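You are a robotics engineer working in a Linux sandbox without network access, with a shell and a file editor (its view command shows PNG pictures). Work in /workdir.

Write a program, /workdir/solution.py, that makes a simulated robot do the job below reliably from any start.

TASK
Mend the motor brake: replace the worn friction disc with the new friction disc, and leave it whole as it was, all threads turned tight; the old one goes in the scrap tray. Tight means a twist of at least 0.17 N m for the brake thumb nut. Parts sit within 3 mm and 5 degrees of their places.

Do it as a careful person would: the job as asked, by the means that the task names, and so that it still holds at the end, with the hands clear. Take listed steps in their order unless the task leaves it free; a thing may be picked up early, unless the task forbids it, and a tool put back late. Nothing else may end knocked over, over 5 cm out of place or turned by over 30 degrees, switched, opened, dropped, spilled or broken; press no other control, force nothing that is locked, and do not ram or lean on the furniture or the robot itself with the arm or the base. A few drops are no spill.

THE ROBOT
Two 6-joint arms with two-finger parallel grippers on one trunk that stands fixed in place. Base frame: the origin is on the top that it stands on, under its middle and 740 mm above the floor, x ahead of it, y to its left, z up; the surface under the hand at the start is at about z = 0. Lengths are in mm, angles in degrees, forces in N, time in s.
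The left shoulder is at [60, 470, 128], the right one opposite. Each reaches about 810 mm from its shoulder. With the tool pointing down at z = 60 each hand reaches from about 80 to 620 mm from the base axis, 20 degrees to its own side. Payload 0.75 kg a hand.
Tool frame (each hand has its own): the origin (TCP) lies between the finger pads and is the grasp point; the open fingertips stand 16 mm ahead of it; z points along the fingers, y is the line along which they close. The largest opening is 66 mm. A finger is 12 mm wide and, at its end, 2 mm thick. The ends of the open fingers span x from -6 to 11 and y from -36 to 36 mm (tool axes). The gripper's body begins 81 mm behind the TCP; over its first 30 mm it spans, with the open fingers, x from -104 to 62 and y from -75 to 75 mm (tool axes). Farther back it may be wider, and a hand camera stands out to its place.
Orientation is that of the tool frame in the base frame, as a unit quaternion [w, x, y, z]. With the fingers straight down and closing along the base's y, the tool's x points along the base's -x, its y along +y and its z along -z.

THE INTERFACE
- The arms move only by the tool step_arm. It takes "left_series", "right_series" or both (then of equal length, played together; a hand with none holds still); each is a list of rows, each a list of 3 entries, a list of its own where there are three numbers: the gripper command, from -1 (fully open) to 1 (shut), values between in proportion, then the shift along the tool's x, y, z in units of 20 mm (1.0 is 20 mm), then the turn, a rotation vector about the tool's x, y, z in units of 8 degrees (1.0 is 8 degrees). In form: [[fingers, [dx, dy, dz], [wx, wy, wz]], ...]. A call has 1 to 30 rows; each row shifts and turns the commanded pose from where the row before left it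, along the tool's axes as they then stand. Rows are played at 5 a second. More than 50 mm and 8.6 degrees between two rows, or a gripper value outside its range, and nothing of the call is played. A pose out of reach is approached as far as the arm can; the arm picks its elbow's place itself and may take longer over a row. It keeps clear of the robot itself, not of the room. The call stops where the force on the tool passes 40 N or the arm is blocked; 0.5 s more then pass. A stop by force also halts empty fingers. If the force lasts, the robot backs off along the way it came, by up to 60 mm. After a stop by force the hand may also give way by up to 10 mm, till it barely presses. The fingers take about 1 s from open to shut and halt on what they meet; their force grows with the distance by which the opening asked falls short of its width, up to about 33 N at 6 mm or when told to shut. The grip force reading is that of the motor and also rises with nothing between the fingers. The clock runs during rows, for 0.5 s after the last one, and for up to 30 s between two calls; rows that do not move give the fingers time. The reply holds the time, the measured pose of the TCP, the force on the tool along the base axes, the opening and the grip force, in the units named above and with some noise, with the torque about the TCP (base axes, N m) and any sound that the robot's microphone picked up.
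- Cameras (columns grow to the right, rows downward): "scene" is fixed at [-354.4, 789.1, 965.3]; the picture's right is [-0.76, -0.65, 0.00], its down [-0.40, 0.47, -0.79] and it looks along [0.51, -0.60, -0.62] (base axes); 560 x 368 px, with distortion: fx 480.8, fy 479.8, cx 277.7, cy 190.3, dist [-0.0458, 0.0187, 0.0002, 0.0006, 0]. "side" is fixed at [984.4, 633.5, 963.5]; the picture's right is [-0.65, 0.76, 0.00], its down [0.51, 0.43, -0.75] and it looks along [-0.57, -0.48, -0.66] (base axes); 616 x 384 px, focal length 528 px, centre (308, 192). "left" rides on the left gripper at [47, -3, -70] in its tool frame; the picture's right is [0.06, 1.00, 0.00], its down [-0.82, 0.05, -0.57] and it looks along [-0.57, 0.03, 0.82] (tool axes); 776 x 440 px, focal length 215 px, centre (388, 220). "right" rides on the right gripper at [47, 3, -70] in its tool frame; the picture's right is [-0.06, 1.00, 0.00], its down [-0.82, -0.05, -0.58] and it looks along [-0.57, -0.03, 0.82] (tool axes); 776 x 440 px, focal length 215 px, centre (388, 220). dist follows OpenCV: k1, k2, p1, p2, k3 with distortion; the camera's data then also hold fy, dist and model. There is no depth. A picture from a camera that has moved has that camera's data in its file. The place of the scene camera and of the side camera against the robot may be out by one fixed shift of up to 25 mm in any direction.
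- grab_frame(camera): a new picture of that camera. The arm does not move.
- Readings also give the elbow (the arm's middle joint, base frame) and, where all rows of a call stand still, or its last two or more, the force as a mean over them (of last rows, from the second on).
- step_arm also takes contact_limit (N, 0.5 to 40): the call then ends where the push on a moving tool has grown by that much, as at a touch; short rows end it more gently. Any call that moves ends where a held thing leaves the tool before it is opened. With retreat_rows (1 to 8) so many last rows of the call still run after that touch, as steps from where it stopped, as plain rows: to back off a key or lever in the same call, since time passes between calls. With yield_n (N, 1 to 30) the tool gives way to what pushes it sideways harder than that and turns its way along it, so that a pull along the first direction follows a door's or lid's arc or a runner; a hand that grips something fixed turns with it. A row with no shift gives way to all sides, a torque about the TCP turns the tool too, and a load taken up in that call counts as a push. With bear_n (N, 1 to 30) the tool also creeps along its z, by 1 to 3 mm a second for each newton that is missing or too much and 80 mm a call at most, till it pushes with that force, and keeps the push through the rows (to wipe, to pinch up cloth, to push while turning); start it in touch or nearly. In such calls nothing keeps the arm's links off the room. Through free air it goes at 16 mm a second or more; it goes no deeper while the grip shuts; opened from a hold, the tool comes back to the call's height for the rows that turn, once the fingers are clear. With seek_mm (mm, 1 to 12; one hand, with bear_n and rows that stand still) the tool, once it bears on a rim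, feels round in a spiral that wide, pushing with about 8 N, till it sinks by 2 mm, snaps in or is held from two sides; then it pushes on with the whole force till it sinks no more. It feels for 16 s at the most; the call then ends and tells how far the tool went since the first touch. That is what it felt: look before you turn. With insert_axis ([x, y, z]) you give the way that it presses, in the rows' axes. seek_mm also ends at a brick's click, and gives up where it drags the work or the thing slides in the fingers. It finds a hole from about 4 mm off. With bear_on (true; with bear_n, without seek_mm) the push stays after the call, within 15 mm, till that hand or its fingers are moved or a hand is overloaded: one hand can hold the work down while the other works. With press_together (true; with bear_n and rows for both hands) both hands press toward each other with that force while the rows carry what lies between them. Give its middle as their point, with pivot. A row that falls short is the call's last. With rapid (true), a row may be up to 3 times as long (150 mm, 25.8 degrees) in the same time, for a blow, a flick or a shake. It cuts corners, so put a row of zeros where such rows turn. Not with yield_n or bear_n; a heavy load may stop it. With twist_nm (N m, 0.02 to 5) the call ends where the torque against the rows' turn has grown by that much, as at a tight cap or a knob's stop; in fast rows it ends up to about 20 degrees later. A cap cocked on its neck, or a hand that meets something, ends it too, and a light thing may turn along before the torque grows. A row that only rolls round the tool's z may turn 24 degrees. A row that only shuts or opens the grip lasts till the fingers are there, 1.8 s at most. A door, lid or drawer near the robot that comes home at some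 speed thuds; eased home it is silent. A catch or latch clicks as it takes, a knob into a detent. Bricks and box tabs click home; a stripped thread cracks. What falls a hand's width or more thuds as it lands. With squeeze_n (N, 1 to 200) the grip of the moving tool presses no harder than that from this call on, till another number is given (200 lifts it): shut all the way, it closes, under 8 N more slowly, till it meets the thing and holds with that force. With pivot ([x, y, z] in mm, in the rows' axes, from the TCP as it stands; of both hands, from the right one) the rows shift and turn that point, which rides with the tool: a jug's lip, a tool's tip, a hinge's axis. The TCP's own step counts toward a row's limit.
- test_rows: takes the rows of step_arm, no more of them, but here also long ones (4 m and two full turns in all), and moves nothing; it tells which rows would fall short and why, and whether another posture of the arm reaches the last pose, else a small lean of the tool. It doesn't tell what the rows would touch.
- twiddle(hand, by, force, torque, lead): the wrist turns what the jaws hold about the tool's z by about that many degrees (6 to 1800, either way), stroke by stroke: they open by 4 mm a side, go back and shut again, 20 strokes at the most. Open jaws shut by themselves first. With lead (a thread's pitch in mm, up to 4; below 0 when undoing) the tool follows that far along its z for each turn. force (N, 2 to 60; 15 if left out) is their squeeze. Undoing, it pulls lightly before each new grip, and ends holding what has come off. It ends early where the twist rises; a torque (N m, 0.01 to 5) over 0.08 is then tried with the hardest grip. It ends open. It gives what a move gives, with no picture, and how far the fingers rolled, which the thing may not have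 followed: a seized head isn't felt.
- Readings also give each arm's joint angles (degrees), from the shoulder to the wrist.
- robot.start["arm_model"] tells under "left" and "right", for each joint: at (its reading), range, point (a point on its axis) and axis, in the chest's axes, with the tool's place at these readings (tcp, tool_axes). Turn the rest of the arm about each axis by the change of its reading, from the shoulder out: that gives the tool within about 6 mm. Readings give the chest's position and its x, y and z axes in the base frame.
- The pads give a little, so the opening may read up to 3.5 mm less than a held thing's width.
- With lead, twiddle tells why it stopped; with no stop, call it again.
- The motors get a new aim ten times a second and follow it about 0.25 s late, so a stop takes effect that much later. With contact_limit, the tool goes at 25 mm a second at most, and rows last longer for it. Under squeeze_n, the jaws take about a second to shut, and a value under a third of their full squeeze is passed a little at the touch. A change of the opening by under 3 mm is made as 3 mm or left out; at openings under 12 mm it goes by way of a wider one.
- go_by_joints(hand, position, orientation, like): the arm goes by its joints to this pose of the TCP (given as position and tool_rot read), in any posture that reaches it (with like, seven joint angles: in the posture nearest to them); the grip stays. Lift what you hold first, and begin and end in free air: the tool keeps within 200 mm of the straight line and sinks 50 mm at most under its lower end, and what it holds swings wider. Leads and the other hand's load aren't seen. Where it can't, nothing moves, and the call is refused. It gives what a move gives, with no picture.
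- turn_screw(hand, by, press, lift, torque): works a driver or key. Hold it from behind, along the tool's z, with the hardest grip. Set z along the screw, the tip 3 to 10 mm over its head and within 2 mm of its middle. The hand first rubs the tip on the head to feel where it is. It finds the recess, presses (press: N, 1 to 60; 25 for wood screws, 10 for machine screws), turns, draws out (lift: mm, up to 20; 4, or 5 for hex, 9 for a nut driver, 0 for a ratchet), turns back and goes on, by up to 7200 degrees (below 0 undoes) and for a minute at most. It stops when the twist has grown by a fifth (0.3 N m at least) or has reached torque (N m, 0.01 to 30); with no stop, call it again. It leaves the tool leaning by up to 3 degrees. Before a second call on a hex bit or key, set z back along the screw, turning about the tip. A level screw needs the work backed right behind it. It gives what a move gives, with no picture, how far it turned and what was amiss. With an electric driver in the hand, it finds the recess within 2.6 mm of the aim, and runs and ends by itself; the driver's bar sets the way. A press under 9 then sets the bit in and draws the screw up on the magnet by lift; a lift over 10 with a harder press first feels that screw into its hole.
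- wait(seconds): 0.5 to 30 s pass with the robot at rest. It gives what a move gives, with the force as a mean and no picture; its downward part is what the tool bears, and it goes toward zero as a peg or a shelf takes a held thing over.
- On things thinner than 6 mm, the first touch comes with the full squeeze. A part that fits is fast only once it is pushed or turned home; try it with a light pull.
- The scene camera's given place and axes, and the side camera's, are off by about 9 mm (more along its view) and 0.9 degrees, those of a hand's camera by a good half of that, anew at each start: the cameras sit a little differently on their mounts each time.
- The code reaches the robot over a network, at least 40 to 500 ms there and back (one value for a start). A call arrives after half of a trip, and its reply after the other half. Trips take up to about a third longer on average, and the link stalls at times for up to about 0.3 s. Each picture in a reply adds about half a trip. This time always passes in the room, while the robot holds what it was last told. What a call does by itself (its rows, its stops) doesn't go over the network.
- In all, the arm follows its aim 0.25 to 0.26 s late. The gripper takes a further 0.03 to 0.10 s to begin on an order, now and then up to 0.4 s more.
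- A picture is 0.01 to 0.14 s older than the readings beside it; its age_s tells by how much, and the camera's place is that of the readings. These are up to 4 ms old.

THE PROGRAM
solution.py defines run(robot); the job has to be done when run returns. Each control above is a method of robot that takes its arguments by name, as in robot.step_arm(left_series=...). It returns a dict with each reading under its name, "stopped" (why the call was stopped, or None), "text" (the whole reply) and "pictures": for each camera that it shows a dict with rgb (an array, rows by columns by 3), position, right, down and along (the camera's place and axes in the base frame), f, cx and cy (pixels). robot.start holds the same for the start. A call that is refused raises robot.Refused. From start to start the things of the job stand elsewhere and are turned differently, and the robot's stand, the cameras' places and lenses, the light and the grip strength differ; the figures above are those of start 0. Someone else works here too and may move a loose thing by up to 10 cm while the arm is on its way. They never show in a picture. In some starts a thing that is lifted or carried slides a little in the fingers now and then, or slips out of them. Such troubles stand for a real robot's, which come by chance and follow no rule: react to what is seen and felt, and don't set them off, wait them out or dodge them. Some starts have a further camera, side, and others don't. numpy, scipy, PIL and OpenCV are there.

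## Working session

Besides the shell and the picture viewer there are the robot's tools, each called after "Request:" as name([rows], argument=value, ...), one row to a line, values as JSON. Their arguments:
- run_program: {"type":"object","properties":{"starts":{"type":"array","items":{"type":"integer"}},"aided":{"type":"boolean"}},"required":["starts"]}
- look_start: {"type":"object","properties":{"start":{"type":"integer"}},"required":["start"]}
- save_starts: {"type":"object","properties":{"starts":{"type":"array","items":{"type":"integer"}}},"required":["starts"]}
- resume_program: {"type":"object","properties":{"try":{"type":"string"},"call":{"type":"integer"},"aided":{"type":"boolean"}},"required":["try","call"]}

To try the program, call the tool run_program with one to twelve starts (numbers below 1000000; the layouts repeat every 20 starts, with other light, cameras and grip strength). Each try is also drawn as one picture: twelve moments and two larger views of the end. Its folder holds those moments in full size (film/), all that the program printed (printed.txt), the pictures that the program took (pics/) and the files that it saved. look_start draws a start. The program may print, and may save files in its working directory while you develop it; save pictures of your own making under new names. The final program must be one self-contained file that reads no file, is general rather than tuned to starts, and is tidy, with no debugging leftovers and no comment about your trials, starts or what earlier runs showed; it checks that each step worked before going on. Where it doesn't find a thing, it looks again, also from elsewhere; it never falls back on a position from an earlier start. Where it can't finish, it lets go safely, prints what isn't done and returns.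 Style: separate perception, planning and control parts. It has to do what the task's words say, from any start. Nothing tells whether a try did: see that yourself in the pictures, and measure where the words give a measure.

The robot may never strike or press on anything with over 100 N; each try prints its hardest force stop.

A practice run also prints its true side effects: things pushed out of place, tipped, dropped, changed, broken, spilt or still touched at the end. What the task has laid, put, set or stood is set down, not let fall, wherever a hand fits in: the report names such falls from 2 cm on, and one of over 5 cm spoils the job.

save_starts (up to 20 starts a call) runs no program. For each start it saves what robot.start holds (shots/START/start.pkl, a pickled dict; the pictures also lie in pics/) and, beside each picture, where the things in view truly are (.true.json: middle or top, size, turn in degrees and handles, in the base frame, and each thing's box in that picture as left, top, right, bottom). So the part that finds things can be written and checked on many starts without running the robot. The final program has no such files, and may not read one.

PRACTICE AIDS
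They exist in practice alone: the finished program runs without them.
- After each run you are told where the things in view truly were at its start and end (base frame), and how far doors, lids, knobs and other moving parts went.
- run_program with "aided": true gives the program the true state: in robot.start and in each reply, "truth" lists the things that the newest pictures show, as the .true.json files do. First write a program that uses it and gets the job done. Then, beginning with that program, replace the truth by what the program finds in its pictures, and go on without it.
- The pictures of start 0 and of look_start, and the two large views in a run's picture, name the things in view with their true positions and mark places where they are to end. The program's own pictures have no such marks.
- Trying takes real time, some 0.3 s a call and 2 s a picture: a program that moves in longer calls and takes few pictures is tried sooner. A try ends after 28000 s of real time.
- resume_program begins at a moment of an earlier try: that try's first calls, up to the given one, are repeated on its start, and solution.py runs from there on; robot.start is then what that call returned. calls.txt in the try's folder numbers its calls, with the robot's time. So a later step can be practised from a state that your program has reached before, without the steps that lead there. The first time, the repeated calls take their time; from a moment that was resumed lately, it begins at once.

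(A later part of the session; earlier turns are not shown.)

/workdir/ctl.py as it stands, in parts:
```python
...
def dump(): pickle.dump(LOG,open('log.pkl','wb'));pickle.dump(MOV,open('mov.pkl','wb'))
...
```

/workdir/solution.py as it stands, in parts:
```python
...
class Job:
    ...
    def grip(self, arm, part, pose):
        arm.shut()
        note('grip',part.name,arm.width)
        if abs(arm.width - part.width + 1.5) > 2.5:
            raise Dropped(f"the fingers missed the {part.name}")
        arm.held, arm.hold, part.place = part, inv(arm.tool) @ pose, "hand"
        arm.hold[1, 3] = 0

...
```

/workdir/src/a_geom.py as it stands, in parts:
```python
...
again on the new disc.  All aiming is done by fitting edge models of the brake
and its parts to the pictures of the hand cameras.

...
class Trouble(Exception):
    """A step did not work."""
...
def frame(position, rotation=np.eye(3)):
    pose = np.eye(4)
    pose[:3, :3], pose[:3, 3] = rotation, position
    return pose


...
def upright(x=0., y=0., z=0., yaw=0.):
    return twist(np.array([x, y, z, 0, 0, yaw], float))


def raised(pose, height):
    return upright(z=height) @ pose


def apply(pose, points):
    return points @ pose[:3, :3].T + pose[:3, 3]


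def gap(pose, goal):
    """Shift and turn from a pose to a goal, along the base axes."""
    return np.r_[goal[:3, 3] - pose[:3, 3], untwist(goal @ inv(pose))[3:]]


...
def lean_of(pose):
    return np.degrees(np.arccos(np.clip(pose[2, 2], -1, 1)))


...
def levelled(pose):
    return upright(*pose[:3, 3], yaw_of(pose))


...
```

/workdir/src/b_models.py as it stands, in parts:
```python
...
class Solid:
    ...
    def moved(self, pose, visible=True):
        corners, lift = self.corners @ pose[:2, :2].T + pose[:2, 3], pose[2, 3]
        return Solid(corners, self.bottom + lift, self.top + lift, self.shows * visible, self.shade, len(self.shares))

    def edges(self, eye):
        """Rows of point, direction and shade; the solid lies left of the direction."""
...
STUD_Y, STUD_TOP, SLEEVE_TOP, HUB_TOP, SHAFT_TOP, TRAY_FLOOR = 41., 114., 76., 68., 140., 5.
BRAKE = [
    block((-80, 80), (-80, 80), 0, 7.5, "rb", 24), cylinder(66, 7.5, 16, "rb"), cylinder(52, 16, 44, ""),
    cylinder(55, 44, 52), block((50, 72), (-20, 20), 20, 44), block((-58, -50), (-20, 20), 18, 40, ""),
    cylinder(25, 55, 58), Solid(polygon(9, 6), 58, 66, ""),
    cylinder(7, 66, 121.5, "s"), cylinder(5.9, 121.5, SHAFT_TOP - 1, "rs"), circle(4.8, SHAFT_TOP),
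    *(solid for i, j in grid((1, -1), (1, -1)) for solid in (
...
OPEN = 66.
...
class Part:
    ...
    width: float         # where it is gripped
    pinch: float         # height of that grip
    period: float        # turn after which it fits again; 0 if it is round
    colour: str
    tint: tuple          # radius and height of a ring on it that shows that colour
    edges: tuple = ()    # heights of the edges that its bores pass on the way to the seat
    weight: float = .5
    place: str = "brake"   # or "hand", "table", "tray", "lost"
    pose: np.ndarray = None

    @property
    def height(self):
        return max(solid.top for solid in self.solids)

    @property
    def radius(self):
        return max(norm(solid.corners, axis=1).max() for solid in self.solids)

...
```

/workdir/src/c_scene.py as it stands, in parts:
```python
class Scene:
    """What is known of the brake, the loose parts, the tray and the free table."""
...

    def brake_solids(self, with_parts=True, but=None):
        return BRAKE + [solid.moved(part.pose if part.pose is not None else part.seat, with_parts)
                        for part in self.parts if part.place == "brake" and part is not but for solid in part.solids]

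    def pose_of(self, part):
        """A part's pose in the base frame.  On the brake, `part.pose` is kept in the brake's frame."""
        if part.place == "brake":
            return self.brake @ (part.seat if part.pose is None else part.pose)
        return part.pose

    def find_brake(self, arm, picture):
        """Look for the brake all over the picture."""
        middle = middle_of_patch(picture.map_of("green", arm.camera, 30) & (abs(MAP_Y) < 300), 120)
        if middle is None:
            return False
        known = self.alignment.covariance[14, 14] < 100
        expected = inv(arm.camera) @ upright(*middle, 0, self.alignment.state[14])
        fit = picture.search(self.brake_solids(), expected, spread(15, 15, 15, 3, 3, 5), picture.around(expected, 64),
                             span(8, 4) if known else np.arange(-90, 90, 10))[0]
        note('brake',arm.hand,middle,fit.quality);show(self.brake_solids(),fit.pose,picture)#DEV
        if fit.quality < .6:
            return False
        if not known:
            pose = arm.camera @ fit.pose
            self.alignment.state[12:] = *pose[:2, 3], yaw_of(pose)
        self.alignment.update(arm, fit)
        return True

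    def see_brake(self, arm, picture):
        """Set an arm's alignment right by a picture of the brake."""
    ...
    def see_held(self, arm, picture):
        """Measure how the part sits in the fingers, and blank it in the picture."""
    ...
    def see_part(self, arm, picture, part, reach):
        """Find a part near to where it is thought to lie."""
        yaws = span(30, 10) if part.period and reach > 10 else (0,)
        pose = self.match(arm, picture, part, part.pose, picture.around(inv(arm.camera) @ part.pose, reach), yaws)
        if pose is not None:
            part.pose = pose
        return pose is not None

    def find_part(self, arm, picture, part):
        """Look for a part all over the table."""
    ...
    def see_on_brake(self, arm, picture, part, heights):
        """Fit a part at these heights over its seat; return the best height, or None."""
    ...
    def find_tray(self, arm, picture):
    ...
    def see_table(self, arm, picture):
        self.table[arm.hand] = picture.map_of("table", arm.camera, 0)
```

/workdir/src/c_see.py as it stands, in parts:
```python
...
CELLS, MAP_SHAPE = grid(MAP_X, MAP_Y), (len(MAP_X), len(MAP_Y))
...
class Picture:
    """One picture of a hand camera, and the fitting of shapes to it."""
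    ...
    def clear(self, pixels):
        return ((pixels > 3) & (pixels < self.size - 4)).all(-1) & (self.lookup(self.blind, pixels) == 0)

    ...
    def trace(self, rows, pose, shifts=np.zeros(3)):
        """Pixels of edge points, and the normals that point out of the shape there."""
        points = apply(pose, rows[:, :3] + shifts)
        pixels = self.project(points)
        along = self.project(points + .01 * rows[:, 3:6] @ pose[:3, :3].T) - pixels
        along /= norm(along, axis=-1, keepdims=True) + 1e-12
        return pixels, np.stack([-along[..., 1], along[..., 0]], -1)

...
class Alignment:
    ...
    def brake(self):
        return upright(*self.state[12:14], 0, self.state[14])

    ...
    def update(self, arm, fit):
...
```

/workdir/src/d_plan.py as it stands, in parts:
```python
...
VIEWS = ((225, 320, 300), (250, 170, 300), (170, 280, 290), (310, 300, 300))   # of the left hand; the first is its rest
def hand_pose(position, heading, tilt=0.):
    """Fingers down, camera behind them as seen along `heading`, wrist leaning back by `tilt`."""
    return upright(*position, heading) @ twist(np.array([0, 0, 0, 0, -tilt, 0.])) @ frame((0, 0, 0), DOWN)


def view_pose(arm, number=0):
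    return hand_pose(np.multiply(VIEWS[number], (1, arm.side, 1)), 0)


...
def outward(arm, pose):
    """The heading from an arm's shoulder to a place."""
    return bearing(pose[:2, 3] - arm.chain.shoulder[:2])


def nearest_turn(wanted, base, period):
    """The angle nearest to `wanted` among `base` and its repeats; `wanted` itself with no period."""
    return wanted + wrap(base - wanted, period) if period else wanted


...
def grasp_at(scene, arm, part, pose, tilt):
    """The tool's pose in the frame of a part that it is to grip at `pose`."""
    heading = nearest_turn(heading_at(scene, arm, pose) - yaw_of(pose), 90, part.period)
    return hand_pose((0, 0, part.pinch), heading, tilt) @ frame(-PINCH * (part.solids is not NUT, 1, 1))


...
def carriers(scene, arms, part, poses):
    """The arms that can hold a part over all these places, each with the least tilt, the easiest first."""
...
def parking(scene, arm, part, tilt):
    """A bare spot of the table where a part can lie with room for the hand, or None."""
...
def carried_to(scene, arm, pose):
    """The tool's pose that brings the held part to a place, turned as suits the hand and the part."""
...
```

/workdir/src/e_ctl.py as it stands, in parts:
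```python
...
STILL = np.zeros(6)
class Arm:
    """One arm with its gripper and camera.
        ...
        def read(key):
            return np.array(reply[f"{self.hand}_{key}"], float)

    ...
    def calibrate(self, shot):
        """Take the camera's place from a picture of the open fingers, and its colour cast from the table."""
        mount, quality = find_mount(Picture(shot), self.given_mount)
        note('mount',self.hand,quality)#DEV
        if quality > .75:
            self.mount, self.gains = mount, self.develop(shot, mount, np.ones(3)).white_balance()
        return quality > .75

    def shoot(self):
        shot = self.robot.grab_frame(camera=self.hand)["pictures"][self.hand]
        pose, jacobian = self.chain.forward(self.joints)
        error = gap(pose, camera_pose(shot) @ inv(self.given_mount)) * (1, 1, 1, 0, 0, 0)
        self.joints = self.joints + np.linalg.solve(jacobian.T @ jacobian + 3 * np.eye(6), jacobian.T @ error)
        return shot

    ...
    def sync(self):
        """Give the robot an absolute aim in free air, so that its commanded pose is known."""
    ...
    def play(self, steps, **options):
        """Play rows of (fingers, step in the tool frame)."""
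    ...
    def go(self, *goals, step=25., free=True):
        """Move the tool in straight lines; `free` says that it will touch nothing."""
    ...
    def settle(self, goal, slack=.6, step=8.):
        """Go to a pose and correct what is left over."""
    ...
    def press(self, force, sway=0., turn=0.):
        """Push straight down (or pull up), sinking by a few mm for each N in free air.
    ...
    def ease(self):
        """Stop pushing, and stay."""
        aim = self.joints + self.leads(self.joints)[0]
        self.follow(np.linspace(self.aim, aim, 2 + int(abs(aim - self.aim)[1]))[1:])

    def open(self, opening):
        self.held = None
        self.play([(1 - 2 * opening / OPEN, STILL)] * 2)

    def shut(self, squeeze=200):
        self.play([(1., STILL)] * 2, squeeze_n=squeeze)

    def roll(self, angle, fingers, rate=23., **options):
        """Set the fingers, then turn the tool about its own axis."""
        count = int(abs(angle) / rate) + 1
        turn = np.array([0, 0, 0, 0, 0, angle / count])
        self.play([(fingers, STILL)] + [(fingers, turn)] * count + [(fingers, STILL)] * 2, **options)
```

```bash
cd /workdir; python3 - <<'EOF'
p='src/c_scene.py';s=open(p).read()
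old=s[s.index("    def brake_solids("):s.index("    def find_brake(")]
new='''    def brake_solids(self, with_parts=True, but=None):
        return BRAKE + [solid.moved(raised(part.seat, part.lift), with_parts)
                        for part in self.parts if part.place == "brake" and part is not but for solid in part.solids]

    def pose_of(self, part):
        return raised(self.brake @ part.seat, part.lift) if part.place == "brake" else part.pose

'''
s=s.replace(old,new);open(p,'w').write(s)
p='src/b_models.py';s=open(p).read()
s=s.replace('''    pose: np.ndarray = None
''','''    lift: float = 0.       # over its seat, while it is on the brake
    pose: np.ndarray = None
''');open(p,'w').write(s)
EOF
cat > src/f_job.py <<'EOF'
# ---------------------------------------------------------------------------
# The job
# ---------------------------------------------------------------------------

STROKE = 104.      # of the wrist on a thumb nut; a longer one would bring a finger to the shaft
THREAD = 5.5       # length of thread that holds a nut, at 1 mm a turn
TIGHT = .3         # twist to be read on a nut: the 0.17 N m asked for, the wrist's friction and a margin


class Job:
    def __init__(self, robot):
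        self.scene = Scene()
        self.arms = [Arm(robot, hand, self.scene.alignment) for hand in ("left", "right")]
        self.start_shots = robot.start["pictures"]

    # Getting about and looking

    def travel(self, arm, goal, height=0.):
        """Pass over everything to a place above a tool pose, and sink to `height` over it."""
        tool = arm.tool
        lowest = self.scene.clear + (tool[2, 3] - (tool @ arm.hold)[2, 3] if arm.held else 16)
        ways = [raised(goal, height)]
        if norm(gap(tool, goal)[:2]) > 12 or norm(gap(tool, goal)[3:]) > 20:
            ways = [raised(pose, lowest - pose[2, 3]) for pose in (tool, ways[0]) if pose[2, 3] < lowest - 3] + ways
        arm.go(*ways, step=22 if arm.held else 32)

    def rest(self, arm):
        if norm(gap(arm.tool, view_pose(arm))) > 40:
            self.travel(arm, view_pose(arm))

    def make_way(self, arm):
        for other in self.arms:
            if other is not arm:
                self.rest(other)

    def look_about(self, arms, finds):
        """Take pictures from one viewpoint after another till `finds(arm, picture)` succeeds."""
        for number in range(len(VIEWS)):
            for arm in arms:
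                self.make_way(arm)
                if norm(gap(arm.tool, view_pose(arm, number))) > 30:
                    self.travel(arm, view_pose(arm, number))
                if finds(arm, arm.picture()):
                    return True
        return False

    def look(self, arm):
        """Measure the hand against the brake, and the held part against the hand."""
        for retry in (False, True):
            if retry:
                arm.go(raised(arm.tool, 10), step=6, free=False)
            picture = arm.picture()
            if arm.held:
                self.scene.see_held(arm, picture)
            if self.scene.see_brake(arm, picture):
                return picture
        raise Trouble("the brake was not recognised")

    def survey(self):
        for arm in self.arms:
            arm.sync()
            calibrated = arm.calibrate(self.start_shots[arm.hand])
            self.rest(arm)
            if not calibrated and not self.look_about([arm], lambda arm, _: arm.calibrate(arm.shoot())):
                raise Trouble(f"the {arm.hand} camera does not show its fingers clearly")
        for arm in self.arms:
            if not self.look_about([arm], self.scene.find_brake):
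                raise Trouble("the brake was not found")
        self.locate(self.scene.new)
        self.locate_tray()

    def locate(self, part):
        """Find a part whose place is not known."""
        scene = self.scene
        arms = sorted(self.arms, key=lambda arm: 0 if part.pose is None else -arm.side * part.pose[1, 3])
        if part.pose is not None and norm(part.pose[:2, 3] - scene.brake[:2, 3]) < 70:
            arm, tilt = carriers(scene, self.arms, part, [scene.brake @ part.seat])[0]
            self.make_way(arm)
            seat = scene.brake @ part.seat
            self.travel(arm, seat @ grasp_at(scene, arm, part, seat, tilt), scene.clear + 6 - seat[2, 3] - part.pinch)
            lift = scene.see_on_brake(arm, self.look(arm), part, np.arange(0, SHAFT_TOP + 2 - seat[2, 3], 4))
            if lift is not None:
                part.place, part.lift = "brake", lift * (lift > 2)
                return
        if not self.look_about(arms, lambda arm, picture: scene.find_part(arm, picture, part)):
            raise Trouble(f"the {part.name} was not found")

    def locate_tray(self):
        if not self.look_about(self.arms[::-1], self.scene.find_tray):
            raise Trouble("the scrap tray was not found")

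    # Gripping and letting go

    def grip(self, arm, part):
        pose = self.scene.pose_of(part)
        arm.shut()
        note('grip',part.name,arm.width)#DEV
        if not -3.5 < arm.width - part.width < 1.5:
            arm.open(part.opening)
            raise Trouble(f"the fingers missed the {part.name}")
        arm.held, arm.hold, part.place = part, inv(arm.tool) @ pose, "hand"
        arm.hold[1, 3] = 0

    def release(self, arm, place, height):
        """Let go, and lift the fingers by `height`."""
        part = arm.held
        arm.ease()
        part.place, part.pose = place, levelled(arm.tool @ arm.hold)
        arm.open(part.opening)
        arm.go(raised(arm.tool, height), step=10, free=False)
        arm.open(OPEN)

    def reach_onto_brake(self, arm, part, tilt):
        """Bring the open fingers to just over a part on the brake; return the grasp."""
        scene = self.scene
        self.make_way(arm)
        pose = scene.pose_of(part)
        grasp = grasp_at(scene, arm, part, pose, tilt)
        for height in (scene.clear + 4 - pose[2, 3] - part.pinch, part.height - part.pinch + 16):
            self.travel(arm, scene.pose_of(part) @ grasp, height)
            self.look(arm)
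        arm.open(part.opening)
        return grasp

    def draw_off(self, arm):
        """Slide the held part up and off the brake."""
        scene, part = self.scene, arm.held
        for force in (7, 12, 17, 22, 27, 31) if part is scene.fan else ():
            arm.press(-force)
            note('pull',force,self.lift(arm),arm.force)#DEV
            if self.lift(arm) > 5:
                break
        top = (STUD_TOP + 18 if part in scene.nuts else scene.clear) - part.seat[2, 3]
        for _ in range(3):
            arm.go(carried_to(scene, arm, raised(scene.brake @ part.seat, top)), step=6, free=False)
            note('lifted',self.lift(arm)-top,arm.force)#DEV
            if self.lift(arm) > top - 10:
                self.look(arm)
                return
            arm.press(-6, sway=2, turn=3)
        self.release(arm, "brake", 20)
        raise Trouble(f"the {part.name} does not come off")

    def lift(self, arm):
        """Height of the held part over its seat."""
        return (arm.tool @ arm.hold)[2, 3] - arm.held.seat[2, 3]

    def take_off(self, arm, part, tilt):
        grasp = self.reach_onto_brake(arm, part, tilt)
        arm.settle(self.scene.pose_of(part) @ grasp)
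        self.grip(arm, part)
        self.draw_off(arm)

    def pick_up(self, arm, part, tilt):
        scene = self.scene
        self.make_way(arm)
        for height, reach in ((75, 30), (part.height - part.pinch + 16, 5)):
            self.travel(arm, part.pose @ grasp_at(scene, arm, part, part.pose, tilt), height)
            if not scene.see_part(arm, arm.picture(), part, reach):
                part.place = "lost"
                raise Trouble(f"the {part.name} is not where it was")
        arm.open(part.opening)
        arm.settle(part.pose @ grasp_at(scene, arm, part, part.pose, tilt), slack=1.)
        self.grip(arm, part)
        arm.go(raised(arm.tool, 25), step=8)

    def set_down(self, arm, spot, place):
        """Lower the held part till it lies on a spot, and let go."""
        part = arm.held
        goal = carried_to(self.scene, arm, spot)
        self.travel(arm, goal, 25)
        arm.go(raised(goal, 4), step=7, free=False)
        for _ in range(6):
            before = arm.tool[2, 3]
            arm.press(5)
            note('put',gap(goal,arm.tool),arm.force)#DEV
            if before - arm.tool[2, 3] < 1.5:
                break
        if arm.tool[2, 3] > goal[2, 3] + 8:
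            self.scene.table[arm.hand] &= (norm(CELLS - spot[:2, 3], axis=1) > 30).reshape(MAP_SHAPE)
            raise Trouble(f"something lies where the {part.name} was to go")
        self.release(arm, place, part.height + 22)
        part.pose[2, 3] = spot[2, 3]
        if not self.scene.see_part(arm, arm.picture(), part, 8):
            part.place = "lost"
            raise Trouble(f"the {part.name} does not lie where it was put")

    # Thumb nuts

    def stroke(self, arm, nut, way, squeeze):
        """Turn a nut once, open the fingers and turn back; return the twist at the end of the turn."""
        arm.roll(way * STROKE, 1., squeeze_n=squeeze)
        twist_read, width = way * arm.torque[2], arm.width
        note('stroke',twist_read,width,gap(self.scene.pose_of(nut),arm.tool@frame((0,0,12+nut.pinch)))[:3],arm.force)#DEV
        arm.roll(-way * STROKE, 1 - 2 * (nut.width + 10) / OPEN)
        if abs(width - nut.width + 1) > 2.5:
            raise Trouble(f"the fingers missed the {nut.name}")
        nut.lift = float(np.clip(nut.lift - way * STROKE / 360, 0, THREAD))
        return twist_read

    def wind_up(self, arm, nut, grasp, way):
        """Set the open fingers round a nut, turned back by half a stroke."""
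        arm.settle(self.scene.pose_of(nut) @ grasp @ upright(yaw=-way * STROKE / 2))

    def unscrew(self, arm, nut):
        grasp = self.reach_onto_brake(arm, nut, 0)
        for rounds in (5, 1, 1, 2):
            for _ in range(rounds):
                self.wind_up(arm, nut, grasp, -1)
                for _ in range(4):
                    self.stroke(arm, nut, -1, 200)
            arm.settle(self.scene.pose_of(nut) @ grasp)
            self.grip(arm, nut)
            before = self.lift(arm)
            arm.press(-4.5)
            note('free?',self.lift(arm)-before)#DEV
            if self.lift(arm) > before + 2.5:
                return self.draw_off(arm)
            arm.ease()
            arm.open(nut.opening)
            nut.place = "brake"
        raise Trouble(f"the {nut.name} does not come free")

    def tighten(self, nut):
        arm = carriers(self.scene, self.arms, nut, [self.scene.pose_of(nut)])[0][0]
        grasp = self.reach_onto_brake(arm, nut, 0)
        for _ in range(6):
            self.wind_up(arm, nut, grasp, 1)
            for _ in range(4):
                self.stroke(arm, nut, 1, 8)

    # Putting a part on the brake

    def seat_goal(self, arm, lift):
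        return carried_to(self.scene, arm, raised(self.scene.brake @ arm.held.seat, lift))

    def work_down(self, arm, lift, force=4):
        """Press the held part down to `lift`, wiggling it where it catches."""
        sway = 0.
        for _ in range(7):
            before = self.lift(arm)
            if before < lift:
                return True
            arm.press(force, sway, 1.5 * sway)
            note('press',sway,lift,gap(self.seat_goal(arm,0),arm.tool),arm.force)#DEV
            sway = 0. if self.lift(arm) < before - 1.5 else sway + 1.2
            if sway > 3:
                break
        return self.lift(arm) < lift

    def lead_past(self, arm, edge):
        """Bring the held part down past an edge that lies `edge` over its seat."""
        for _ in range(4):
            arm.go(self.seat_goal(arm, edge + 9), step=6, free=False)
            self.look(arm)
            for _ in range(4):
                arm.go(self.seat_goal(arm, edge + 3), step=4, free=self.lift(arm) > edge + 1)
                error = gap(arm.tool, self.seat_goal(arm, edge + 3))
                note('align',edge,error,arm.force)#DEV
                if norm(error[:2]) < .5 and error[2] > -3 or self.lift(arm) < edge - 2:
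                    break
            if self.work_down(arm, edge - 3):
                return
        raise Trouble(f"the {arm.held.name} does not go on")

    def put_on(self, arm):
        scene, part = self.scene, arm.held
        self.travel(arm, self.seat_goal(arm, 0), scene.clear - part.seat[2, 3])
        self.look(arm)
        for edge in part.edges:
            self.lead_past(arm, edge - part.seat[2, 3])
        lift = THREAD if part in scene.nuts else 0.
        if self.lift(arm) > lift + 7:
            arm.go(self.seat_goal(arm, lift + 3), step=4, free=False)
        if not self.work_down(arm, lift + 3, 5):
            raise Trouble(f"the {part.name} does not reach its seat")
        arm.press(6)
        note('seated',gap(self.seat_goal(arm,0),arm.tool),arm.force)#DEV
        if part is scene.fan:
            self.snap_home(arm)
        part.lift = lift
        self.release(arm, "brake", part.height - part.pinch + 18)
        seen = scene.see_on_brake(arm, self.look(arm), part, (lift, lift + 4, lift + 8))
        note('check',part.name,seen)#DEV

    def snap_home(self, arm):
        for force in (10, 14, 18, 22, 25, 28, 31):
            arm.press(force)
            note('snap',force,gap(self.seat_goal(arm,0),arm.tool),arm.force)#DEV
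            if "snap" in arm.text or arm.stopped:
                break
        arm.ease()
        before = self.lift(arm)
        arm.press(-3)
        note('fast?',self.lift(arm)-before)#DEV
        if self.lift(arm) > before + 2.5:
            raise Trouble("the fan does not snap on")

    # The steps

    def holder(self, part):
        return next(arm for arm in self.arms if arm.held is part)

    def set_aside(self, part):
        scene = self.scene
        if part.place == "lost":
            self.locate(part)
        if part.place == "brake":
            for arm, tilt in carriers(scene, self.arms, part, [scene.pose_of(part)]):
                tilt *= part not in scene.nuts
                self.rest(arm)
                scene.see_table(arm, arm.picture())
                if parking(scene, arm, part, tilt) is not None:
                    break
            else:
                raise Trouble(f"there is no room to lay down the {part.name}")
            if part in scene.nuts:
                self.unscrew(arm, part)
            else:
                self.take_off(arm, part, tilt)
        if part.place == "hand":
            arm = self.holder(part)
            spot = parking(scene, arm, part, 180 - lean_of(arm.hold))
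            if spot is None:
                raise Trouble(f"there is no room to lay down the {part.name}")
            self.set_down(arm, spot, "table")

    def fetch(self, part, target):
        """Have a part in a hand that can bring it to `target`."""
        if part.place == "lost":
            self.locate(part)
        if part.place != "hand":
            arm, tilt = carriers(self.scene, self.arms, part, [self.scene.pose_of(part), target])[0]
            (self.take_off if part.place == "brake" else self.pick_up)(arm, part, tilt)
        return self.holder(part)

    def scrap(self, part):
        scene = self.scene
        arm = self.fetch(part, scene.tray)
        for _ in range(3):
            expected = scene.tray
            self.travel(arm, carried_to(scene, arm, expected), 130)
            picture = arm.picture()
            scene.see_held(arm, picture)
            if not scene.find_tray(arm, picture):
                raise Trouble("the scrap tray is not where it was")
            if norm(gap(expected, scene.tray)[:2]) < 20:
                break
        self.set_down(arm, scene.tray, "tray")

    def refit(self, part):
        self.put_on(self.fetch(part, self.scene.brake @ part.seat))

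    def recover(self):
        """After a trouble: forget a part that has gone, and lift the hands into free air."""
        for arm in self.arms:
            if arm.held and arm.width < arm.held.width - 9:
                arm.held.place, arm.held.pose = "lost", levelled(arm.tool @ arm.hold)
                arm.open(arm.held.opening)
            tool = arm.tool
            height = self.scene.clear + (tool[2, 3] - (tool @ arm.hold)[2, 3] if arm.held else 16) - tool[2, 3]
            if height > 3:
                arm.go(raised(tool, height), step=8, free=False)
            if not arm.held:
                arm.open(OPEN)
            arm.sync()

    def attempt(self, step, part):
        for tries_left in range(5, -1, -1):
            try:
                step(part)
                mark(step.__name__+' '+part.name)#DEV
                return
            except Trouble as trouble:
                print(f"{trouble}; trying again" if tries_left else trouble)
                note('TROUBLE',trouble);mark('trouble')#DEV
                if not tries_left:
                    raise
                self.recover()

    def steps(self):
        scene = self.scene
        covers = [scene.fan, *scene.nuts, scene.magnet, scene.armature]
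        steps = [(self.set_aside, part) for part in covers] + [(self.scrap, scene.worn), (self.refit, scene.new)]
        for part in covers[::-1]:
            steps += [(self.refit, part)] + [(self.tighten, part)] * (part in scene.nuts)
        return steps

    def mend(self):
        self.survey()
        for step, part in self.steps():
            self.attempt(step, part)
        for arm in self.arms:
            self.rest(arm)


def run(robot):
    Job(robot).mend()


EOF
cat > src/z_dev.py <<'EOF'
# ---- development hooks
import pickle,os,traceback,copy,base64,time
np.set_printoptions(precision=2,suppress=True,linewidth=220)
DEV=dict(n=0,calls=0,t=0,truth=None,pics=[],mov=[],job=None,last=None,marks={})
NOTES=open('notes.txt','w')
def note(*a):
    print('%d|%.0f'%(DEV['calls'],DEV['t']),*[('%.2f'%x if isinstance(x,(float,np.floating)) else x) for x in a],file=NOTES,flush=True)
def show(solids,pose,picture):
    if picture.idx<0:return
    rows=picture.edges(solids,pose);u,_=picture.trace(rows,pose);DEV['pics'][picture.idx]['fits'].append((u[picture.clear(u)].astype(np.float32),pose))
def mark(tag):
    note('MARK',tag,'cpu %.0f'%time.process_time())
    j=DEV['job'];s=j.scene
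    DEV['marks'][DEV['calls']]=(tag,copy.deepcopy(dict(state=s.alignment.state,cov=s.alignment.covariance,tray=s.tray,table=s.table,arms=[{k:v for k,v in a.__dict__.items() if k not in('robot','alignment','chain','held')} for a in j.arms],held=[a.held and a.held.name for a in j.arms],parts=[(p.place,p.pose,p.lift) for p in s.parts])))
def restore(j,st):
    s=j.scene;s.alignment.state,s.alignment.covariance,s.tray,s.table=st['state'],st['cov'],st['tray'],st['table']
    for a,d,h in zip(j.arms,st['arms'],st['held']):a.__dict__.update(d);a.held=next((p for p in s.parts if p.name==h),None)
    for p,(pl,po,li) in zip(s.parts,st['parts']):p.place,p.pose,p.lift=pl,po,li
class Spy:
    def __init__(s,r):s.r=r;s.start=r.start;s.Refused=r.Refused
    def __getattr__(s,n):
        def f(**k):
            o=getattr(s.r,n)(**k);DEV['calls']+=1;DEV['t']=o.get('time_s',DEV['t']);DEV['truth']=o.get('truth',DEV['truth'])
            if n=='grab_frame':
                p=o['pictures'][k['camera']];DEV['pics'].append(dict(call=DEV['calls'],hand=k['camera'],png=cv2.imencode('.png',p['rgb'])[1],fits=[],truth=o.get('truth')))
            else:
                if o['stopped']:note('STOPPED',o['stopped'])
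                for l in o['text'].split('\n'):
                    if any(w in l.lower() for w in('sound','heard','click','thud','crack')):note('TEXT',l)
            return o
        return f
_pinit=Picture.__init__
def _pi(s,*a,**k):_pinit(s,*a,**k);s.idx=len(DEV['pics'])-1
Picture.__init__=_pi
_apic=Arm.picture
def _ap(s,*a):
    p=_apic(s,*a);DEV['pics'][-1].update(tool=s.tool,mount=s.mount,width=s.width,gains=s.gains,joints=s.joints,brake=s.alignment.brake,held=s.held and s.held.name,hold=s.hold);note('pic',p.idx,s.hand,s.tool[:3,3]);return p
Arm.picture=_ap
_jinit=Job.__init__
def _ji(s,r):_jinit(s,r);DEV['job']=s
Job.__init__=_ji
MAIN=run
def run(robot):
    try:MAIN(Spy(robot))
    except Exception:
        note(traceback.format_exc());print(traceback.format_exc()[-600:])
    finally:
        pickle.dump(dict(pics=DEV['pics'],marks=DEV['marks'],model=robot.start.get('arm_model'),chest=robot.start.get('chest position')),open('dev.pkl','wb'))
EOF
cat > mk.sh <<'EOF'
#!/bin/bash
cd /workdir/src; cat a_geom.py b_models.py c_see.py c_scene.py d_plan.py e_ctl.py f_job.py z_dev.py $@ > ../solution.py; cd ..; python3 -m py_compile solution.py
EOF
cat > src/x_nut.py <<'EOF'
def MAIN(robot):
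    j=Job(robot);j.survey();s=j.scene
    j.attempt(j.set_aside,s.fan)
    for nut in s.nuts:
        arm=carriers(s,j.arms,nut,[s.pose_of(nut)])[0][0]
        grasp=j.reach_onto_brake(arm,nut,0)
        def slow(way,n,sq,d=6):
            j.wind_up(arm,nut,grasp,way);arm.shut(sq);T0=arm.tool;out=[]
            for k in range(n):
                arm.play([(1.,np.array([0,0,0,0,0,way*d]))]+[(1.,STILL)]*2)
                out.append('%.0f:%.2f'%(-way*gap(T0,arm.tool)[5],arm.torque[2]))
            note('slow',way,sq,arm.width,' '.join(out));arm.ease();arm.open(34)
        slow(-1,12,200,3)
        slow(1,12,8)
        slow(-1,8,200,3)
        slow(1,12,16)
        slow(-1,8,200,3)
        slow(1,16,200)
        slow(-1,10,200,3)
        slow(1,16,200);slow(1,16,200)
        arm.go(raised(arm.tool,40));arm.open(OPEN)
EOF
./mk.sh x_nut.py
```

```text
(no output)
```

Request:
run_program(starts=[0,27], aided=true)

```text
start 0: the program ran to its end; ended at 527 s after 359 calls; force stops 0; side effects: none; picture: runs/013_start0/film.png
truly, at the start (base frame, mm): new friction disc middle [295.0, 200.0, 17.0], turned -76.0 degrees; brake armature middle [295.0, 0.0, 71.0], turned -90.0 degrees; brake magnet middle [295.0, 0.0, 89.0], turned -90.0 degrees; brake thumb nut middle [295.0, 41.0, 109.0], turned -90.0 degrees; brake thumb nut middle [295.0, -41.0, 109.0], turned -90.0 degrees; white brake fan middle [295.0, 0.0, 138.0], turned -90.0 degrees; worn friction disc middle [295.0, 0.0, 63.0], turned -90.0 degrees; scrap top [295.0, -250.0, 5.0], turned -90.0 degrees; scrap tray middle [295.0, -250.0, 18.0], turned -90.0 degrees; brake leaflet middle [513.0, 271.0, 133.0], turned -85.0 degrees
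truly, at the end (base frame, mm): new friction disc middle [295.0, 200.0, 17.0], turned -76.0 degrees; brake armature middle [295.0, 0.0, 71.0], turned -90.0 degrees; brake magnet middle [295.0, 0.0, 89.0], turned -90.0 degrees; brake thumb nut middle [295.0, 41.0, 109.0], turned -114.0 degrees; brake thumb nut middle [295.0, -41.0, 109.0], turned -124.0 degrees; white brake fan middle [175.0, 286.0, 16.0], turned -57.0 degrees; worn friction disc middle [295.0, 0.0, 63.0], turned -90.0 degrees; scrap top [295.0, -250.0, 5.0], turned -90.0 degrees; scrap tray middle [295.0, -250.0, 18.0], turned -90.0 degrees; brake leaflet middle [513.0, 271.0, 133.0], turned -85.0 degrees

start 27: the program ran to its end; ended at 22 s after 12 calls; force stops 0; side effects: none; picture: runs/013_start27/film.png
truly, at the start (base frame, mm): new friction disc middle [202.0, 303.0, 17.0], turned -76.0 degrees; brake armature middle [195.0, 100.0, 71.0], turned -90.0 degrees; brake magnet middle [195.0, 100.0, 89.0], turned -90.0 degrees; brake thumb nut middle [195.0, 59.0, 109.0], turned -90.0 degrees; white brake fan middle [195.0, 100.0, 138.0], turned -90.0 degrees; worn friction disc middle [195.0, 100.0, 63.0], turned -90.0 degrees; scrap top [195.0, -150.0, 5.0], turned -90.0 degrees; brake leaflet middle [428.0, 245.0, 133.0], turned -106.0 degrees; hex nut middle [515.0, -503.0, 11.0], turned -80.0 degrees; slot nut middle [515.0, -378.0, 15.0], turned -80.0 degrees; slot nut middle [535.0, -424.0, 15.0], turned -53.0 degrees; hex nut middle [535.0, -549.0, 11.0], turned -53.0 degrees; parts bin middle [565.0, -525.0, 40.0], turned -90.0 degrees; parts bin middle [565.0, -400.0, 40.0], turned -90.0 degrees; hex nut middle [575.0, -513.0, 11.0], turned -68.0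 degrees; slot nut middle [575.0, -388.0, 15.0], turned -68.0 degrees
truly, at the end (base frame, mm): new friction disc middle [202.0, 303.0, 17.0], turned -76.0 degrees; brake armature middle [195.0, 100.0, 71.0], turned -90.0 degrees; brake magnet middle [195.0, 100.0, 89.0], turned -90.0 degrees; brake thumb nut middle [195.0, 141.0, 109.0], turned -90.0 degrees; brake thumb nut middle [195.0, 59.0, 109.0], turned -90.0 degrees; white brake fan middle [195.0, 100.0, 138.0], turned -90.0 degrees; worn friction disc middle [195.0, 100.0, 63.0], turned -90.0 degrees; scrap top [195.0, -150.0, 5.0], turned -90.0 degrees; brake leaflet middle [428.0, 245.0, 133.0], turned -106.0 degrees; scrap tray middle [195.0, -150.0, 18.0], turned -90.0 degrees; slot nut middle [515.0, -378.0, 15.0], turned -80.0 degrees; slot nut middle [535.0, -424.0, 15.0], turned -53.0 degrees; parts bin middle [565.0, -400.0, 40.0], turned -90.0 degrees; slot nut middle [575.0, -388.0, 15.0], turned -68.0 degrees; parts bin middle [565.0, -525.0, 40.0], turned -90.0 degrees; hex nut middle [535.0, -549.0, 11.0], turned -53.0 degrees
Traceback (most recent call last):
  File "solution.py", line 1411, in run
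    try:MAIN(Spy(robot))
        ~~~~^^^^^^^^^^^^
  File "solution.py", line 1417, in MAIN
    j=Job(robot);j.survey();s=j.scene
                 ~~~~~~~~^^
  File "solution.py", line 1035, in survey
    raise Trouble("the brake was not found")
<run_path>.Trouble: the brake was not found
```

```bash
cd /workdir; for d in runs/013_*; do echo == $d; grep -v "settle\| pic " $d/notes.txt | cut -c1-220; done
```

```text
== runs/013_start0
1|1 mount left 1.00
3|5 mount right 0.98
5|8 brake left [292.  48.] 0.87
6|8 brake right [276. -52.] 0.85
7|8 match new disc 1.00 1.00 [ 0.45  0.54  4.18 -0.08 -0.03 58.99]
8|8 tray [ 296. -252.] 1.00 [ 300.62 -253.55   -3.22] -0.03
11|16 look left 0.94 [ 3.51 -2.87 -7.78  0.53 -0.24 -0.57] off [-0.34 -0.13 -0.01  1.56 -0.76 -1.32] [296.39  -0.04  -0.17]
13|18 look left 0.95 [-0.05 -0.07  0.1  -0.02 -0.02 -0.  ] off [-0.33 -0.15 -0.    1.55 -0.78 -1.32] [296.4    0.15  -0.15]
17|25 grip fan 24.80
18|27 pull 7 -0.02 [  8.9 -17.   -7. ]
19|29 TEXT heard: pop
19|29 pull 12 28.91 [-1.3  2.7 -6.5]
20|30 lifted -0.17 [-9.6 16.2 -7.1]
21|30 held fan 0.91 [-0.33  0.02  0.49  0.24 -0.29 -0.03]
21|30 look left 0.95 [-0.06 -0.01  0.01 -0.    0.01 -0.01] off [-0.32 -0.15 -0.    1.56 -0.78 -1.32] [296.39   0.14  -0.15]
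24|40 put [-0.08  0.17  3.22  0.36  0.24 -0.1 ] [-1.6  1.4  0.4]
25|41 put [-0.49  0.97  1.21  0.81  0.51 -0.1 ] [-2.5  3.   1.2]
26|43 put [-1.12  1.71 -0.07  1.21  0.76 -0.15] [-2.6  2.9  2.6]
31|49 match fan 0.95 1.00 [-0.01 -0.33 -0.82 -0.2  -0.16  0.  ]
31|49 MARK set_aside fan cpu 4
33|53 look left 0.89 [ 0.01  0.14  0.32 -0.02 -0.05  0.1 ] off [-0.32 -0.21  0.04  1.52 -0.8  -1.21] [296.39   0.16  -0.15]
35|55 look left 0.87 [-0.2   0.21 -0.28  0.03  0.03  0.05] off [-0.31 -0.24  0.13  1.54 -0.82 -1.15] [296.34   0.26  -0.14]
50|77 slow -1 200 22.80 2:-0.11 6:-0.10 9:-0.06 11:-0.08 15:-0.08 18:-0.09 21:-0.07 24:-0.09 27:-0.08 30:-0.07 33:-0.03 36:-0.06
68|104 slow 1 8 23.30 6:0.05 12:0.05 18:0.03 24:0.03 30:0.04 35:0.08 41:0.13 48:0.08 53:0.09 60:0.06 66:0.08 72:0.08
80|121 slow -1 200 22.40 2:-0.14 6:-0.07 8:-0.07 12:-0.04 14:-0.06 17:-0.11 20:-0.09 24:-0.06
99|149 slow 1 16 22.80 6:0.08 12:0.00 18:0.10 24:0.18 29:0.16 35:0.12 41:0.22 47:0.26 53:0.22 59:0.18 65:0.09 71:0.13
111|165 slow -1 200 22.80 2:-0.24 5:-0.23 8:-0.20 12:-0.12 14:-0.11 18:-0.11 21:-0.06 24:-0.06
131|194 slow 1 200 20.60 6:0.09 11:0.11 17:0.26 23:0.28 29:0.28 35:0.33 40:0.30 47:0.22 53:0.35 58:0.42 64:0.38 71:0.27 77:0.35 82:0.34 89:0.14 95:0.09
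147|216 slow -1 200 22.60 2:-0.28 5:-0.33 8:-0.30 10:-0.25 14:-0.29 17:-0.25 20:-0.23 23:-0.29 25:-0.34 28:-0.38
167|244 slow 1 200 16.70 5:0.25 11:0.28 16:0.43 22:0.41 29:0.29 34:0.36 40:0.27 46:0.29 52:0.33 59:0.18 65:0.17 71:0.06 77:0.06 83:0.12 87:0.40 94:0.22
191|280 slow 1 200 21.20 5:0.29 11:0.24 17:0.25 22:0.40 28:0.39 35:0.27 41:0.21 47:0.32 53:0.28 59:0.25 65:0.32 70:0.44 77:0.22 82:0.28 88:0.30 95:0.12
198|298 look right 0.83 [ 0.26  3.26 -4.04 -0.11 -0.15  0.27] off [-0.52 -0.64 -0.17  1.99 -1.09  2.7 ] [297.94   1.38  -0.05]
200|300 look right 0.82 [-0.23  0.04 -0.07 -0.01  0.03  0.02] off [-0.5  -0.63 -0.16  2.01 -1.07  2.7 ] [297.89   1.35  -0.06]
216|323 slow -1 200 22.80 2:-0.15 5:-0.10 8:-0.09 11:-0.08 15:-0.08 17:-0.11 20:-0.04 24:-0.09 26:-0.11 29:-0.08 32:-0.05 35:-0.11
234|351 slow 1 8 23.10 6:0.08 12:0.01 18:0.04 24:0.07 30:0.09 36:0.10 41:0.19 47:0.19 54:0.09 60:0.05 66:0.10 72:0.07
248|370 slow -1 200 22.80 2:-0.12 5:-0.08 8:-0.10 12:-0.05 14:-0.03 18:-0.04 21:-0.07 24:-0.03
264|394 slow 1 16 22.80 6:0.09 12:0.03 18:0.10 23:0.18 29:0.14 35:0.15 41:0.17 47:0.25 53:0.21 59:0.15 65:0.13 71:0.16
277|412 slow -1 200 22.80 2:-0.20 5:-0.16 8:-0.13 11:-0.09 15:-0.03 17:-0.05 21:-0.09 23:-0.07
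297|440 slow 1 200 22.30 6:0.08 12:0.08 17:0.12 23:0.23 29:0.32 35:0.29 41:0.26 47:0.22 53:0.36 58:0.44 64:0.46 71:0.33 76:0.34 83:0.17 89:0.30 95:0.33
314|463 slow -1 200 22.40 2:-0.24 5:-0.26 8:-0.34 10:-0.28 14:-0.23 17:-0.24 20:-0.23 23:-0.30 26:-0.29 29:-0.26
335|492 slow 1 200 19.60 5:0.27 11:0.40 17:0.45 23:0.23 29:0.35 36:0.22 41:0.23 47:0.30 53:0.23 59:0.29 64:0.51 70:0.60 75:0.65 81:0.66 88:0.48 95:0.20
355|521 slow 1 200 22.30 5:0.21 10:0.35 16:0.29 22:0.27 28:0.37 34:0.43 41:0.32 46:0.37 52:0.49 59:0.25 64:0.31 70:0.43 77:0.23 82:0.41 88:0.32 94:0.41
== runs/013_start27
1|1 mount left 0.99
3|5 mount right 0.98
5|8 brake left [204. 164.] 0.88
6|8 brake right [224. 160.] 0.58
8|14 brake right [208. 136.] 0.55
10|17 brake right [192. 144.] 0.45
12|21 Traceback (most recent call last):
  File "solution.py", line 1411, in run
    try:MAIN(Spy(robot))
        ~~~~^^^^^^^^^^^^
  File "solution.py", line 1417, in MAIN
    j=Job(robot);j.survey();s=j.scene
                 ~~~~~~~~^^
  File "solution.py", line 1035, in survey
    raise Trouble("the brake was not found")
<run_path>.Trouble: the brake was not found
```

```bash
cd /workdir; python3 - <<'EOF'
p='src/f_job.py';s=open(p).read()
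def rep(a,b,new):
    global s
    i=s.index(a);j=s.index(b,i);s=s[:i]+new+s[j:]
rep("        for arm in self.arms:\n            if not self.look_about([arm], self.scene.find_brake)","        self.locate(self.scene.new)",'''        if not self.look_about(self.arms, self.scene.find_brake):
            raise Trouble("the brake was not found")
        for arm in self.arms:
            self.make_way(arm)
            for distance in (60, 110, 20):
                self.travel(arm, overlook(self.scene, arm, distance))
                if self.scene.find_brake(arm, arm.picture()):
                    break
            else:
                raise Trouble(f"the {arm.hand} camera does not show the brake")
''')
rep("        for _ in range(6):\n            before = arm.tool[2, 3]","        if arm.tool[2, 3] > goal[2, 3] + 8",'''        stalls = 0
        while stalls < 2 and arm.tool[2, 3] > goal[2, 3] - 15:
            height = arm.tool[2, 3] - goal[2, 3]
            arm.go(raised(goal, height - 5), step=2.6, free=False)
            note('put',gap(goal,arm.tool),arm.force)#DEV
            if arm.tool[2, 3] - goal[2, 3] > height - 1.5:
                stalls += 1 + (height < 2.5 and arm.force[2] > 8)
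''')
rep("    def tighten(self, nut):","    # Putting a part on the brake",'''    def twist_up(self, arm, nut, grasp, friction):
        """Turn a nut in small steps with the hardest grip; return the twist that it bore."""
        arm.settle(self.scene.pose_of(nut) @ grasp @ upright(yaw=-20), slack=.5)
        arm.shut()
        twists = [0.]
        while len(twists) < 8 and np.mean(twists[-2:]) < TWIST_AIM and twists[-1] < TWIST_AIM + .07:
            arm.roll(6, 1.)
            twists.append(arm.torque[2] - friction)
        note('twists',np.array(twists),friction,arm.width)#DEV
        arm.ease()
        arm.open(nut.width + 10)
        return max(np.convolve(twists, [.5, .5]).max(), max(twists) - .07)

    def tighten(self, nut):
        scene = self.scene
        arm = carriers(scene, self.arms, nut, [scene.pose_of(nut)])[0][0]
        grasp = self.reach_onto_brake(arm, nut, 0)
        running, borne = [], 0.
        for _ in range(11):
            if borne < .1:
                self.wind_up(arm, nut, grasp, 1)
                running += [self.stroke(arm, nut, 1, 10) for _ in range(4)]
            if nut.lift == 0:
                last, borne = borne, self.twist_up(arm, nut, grasp, np.clip(np.median(running), .04, .1))
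                if borne >= TWIST_AIM or min(last, borne) >= TIGHT + .02:
                    break
        arm.go(raised(arm.tool, 22), step=10, free=False)
        arm.open(OPEN)
        lift = scene.see_on_brake(arm, self.look(arm), nut, (0, 3, 6))
        note('tight',borne,lift)#DEV
        if borne < TIGHT or lift is None or lift > 2.5:
            raise Trouble(f"the {nut.name} is not tight on the magnet")

''')
s=s.replace('''TIGHT = .3         # twist to be read on a nut: the 0.17 N m asked for, the wrist's friction and a margin''','''TIGHT, TWIST_AIM = .17, .25   # the twist asked for on a nut, and the one aimed at''')
s=s.replace("arm.press(-4.5)","arm.press(-6)")
rep("    def snap_home(self, arm):","    # The steps",'''    def snap_home(self, arm):
        """Press the fan on ever harder till it snaps; with no such sound, try it with a light pull."""
        for force in (10, 14, 18, 22, 25, 28, 31):
            arm.press(force)
            note('snap',force,gap(self.seat_goal(arm,0),arm.tool),arm.force)#DEV
            if "snap" in arm.text:
                return
            if arm.stopped:
                break
        arm.ease()
        before = self.lift(arm)
        arm.press(-4)
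        note('fast?',self.lift(arm)-before)#DEV
        if self.lift(arm) > before + 2:
            raise Trouble("the fan does not snap on")

''')
open(p,'w').write(s)
p='src/d_plan.py';s=open(p).read()
s=s.replace('''def nearest_turn(''','''def overlook(scene, arm, short):
    """A pose well above the brake and short of it, from which the camera shows it whole."""
    shoulder, heading = arm.chain.shoulder[:2], outward(arm, scene.brake)
    reach = min(norm(scene.brake[:2, 3] - shoulder), 510) - short
    return hand_pose(apply(upright(*shoulder, 0, heading), np.array([reach, 0, 225])), heading)


def nearest_turn(''')
open(p,'w').write(s)
EOF
./mk.sh
```

```text
(no output)
```

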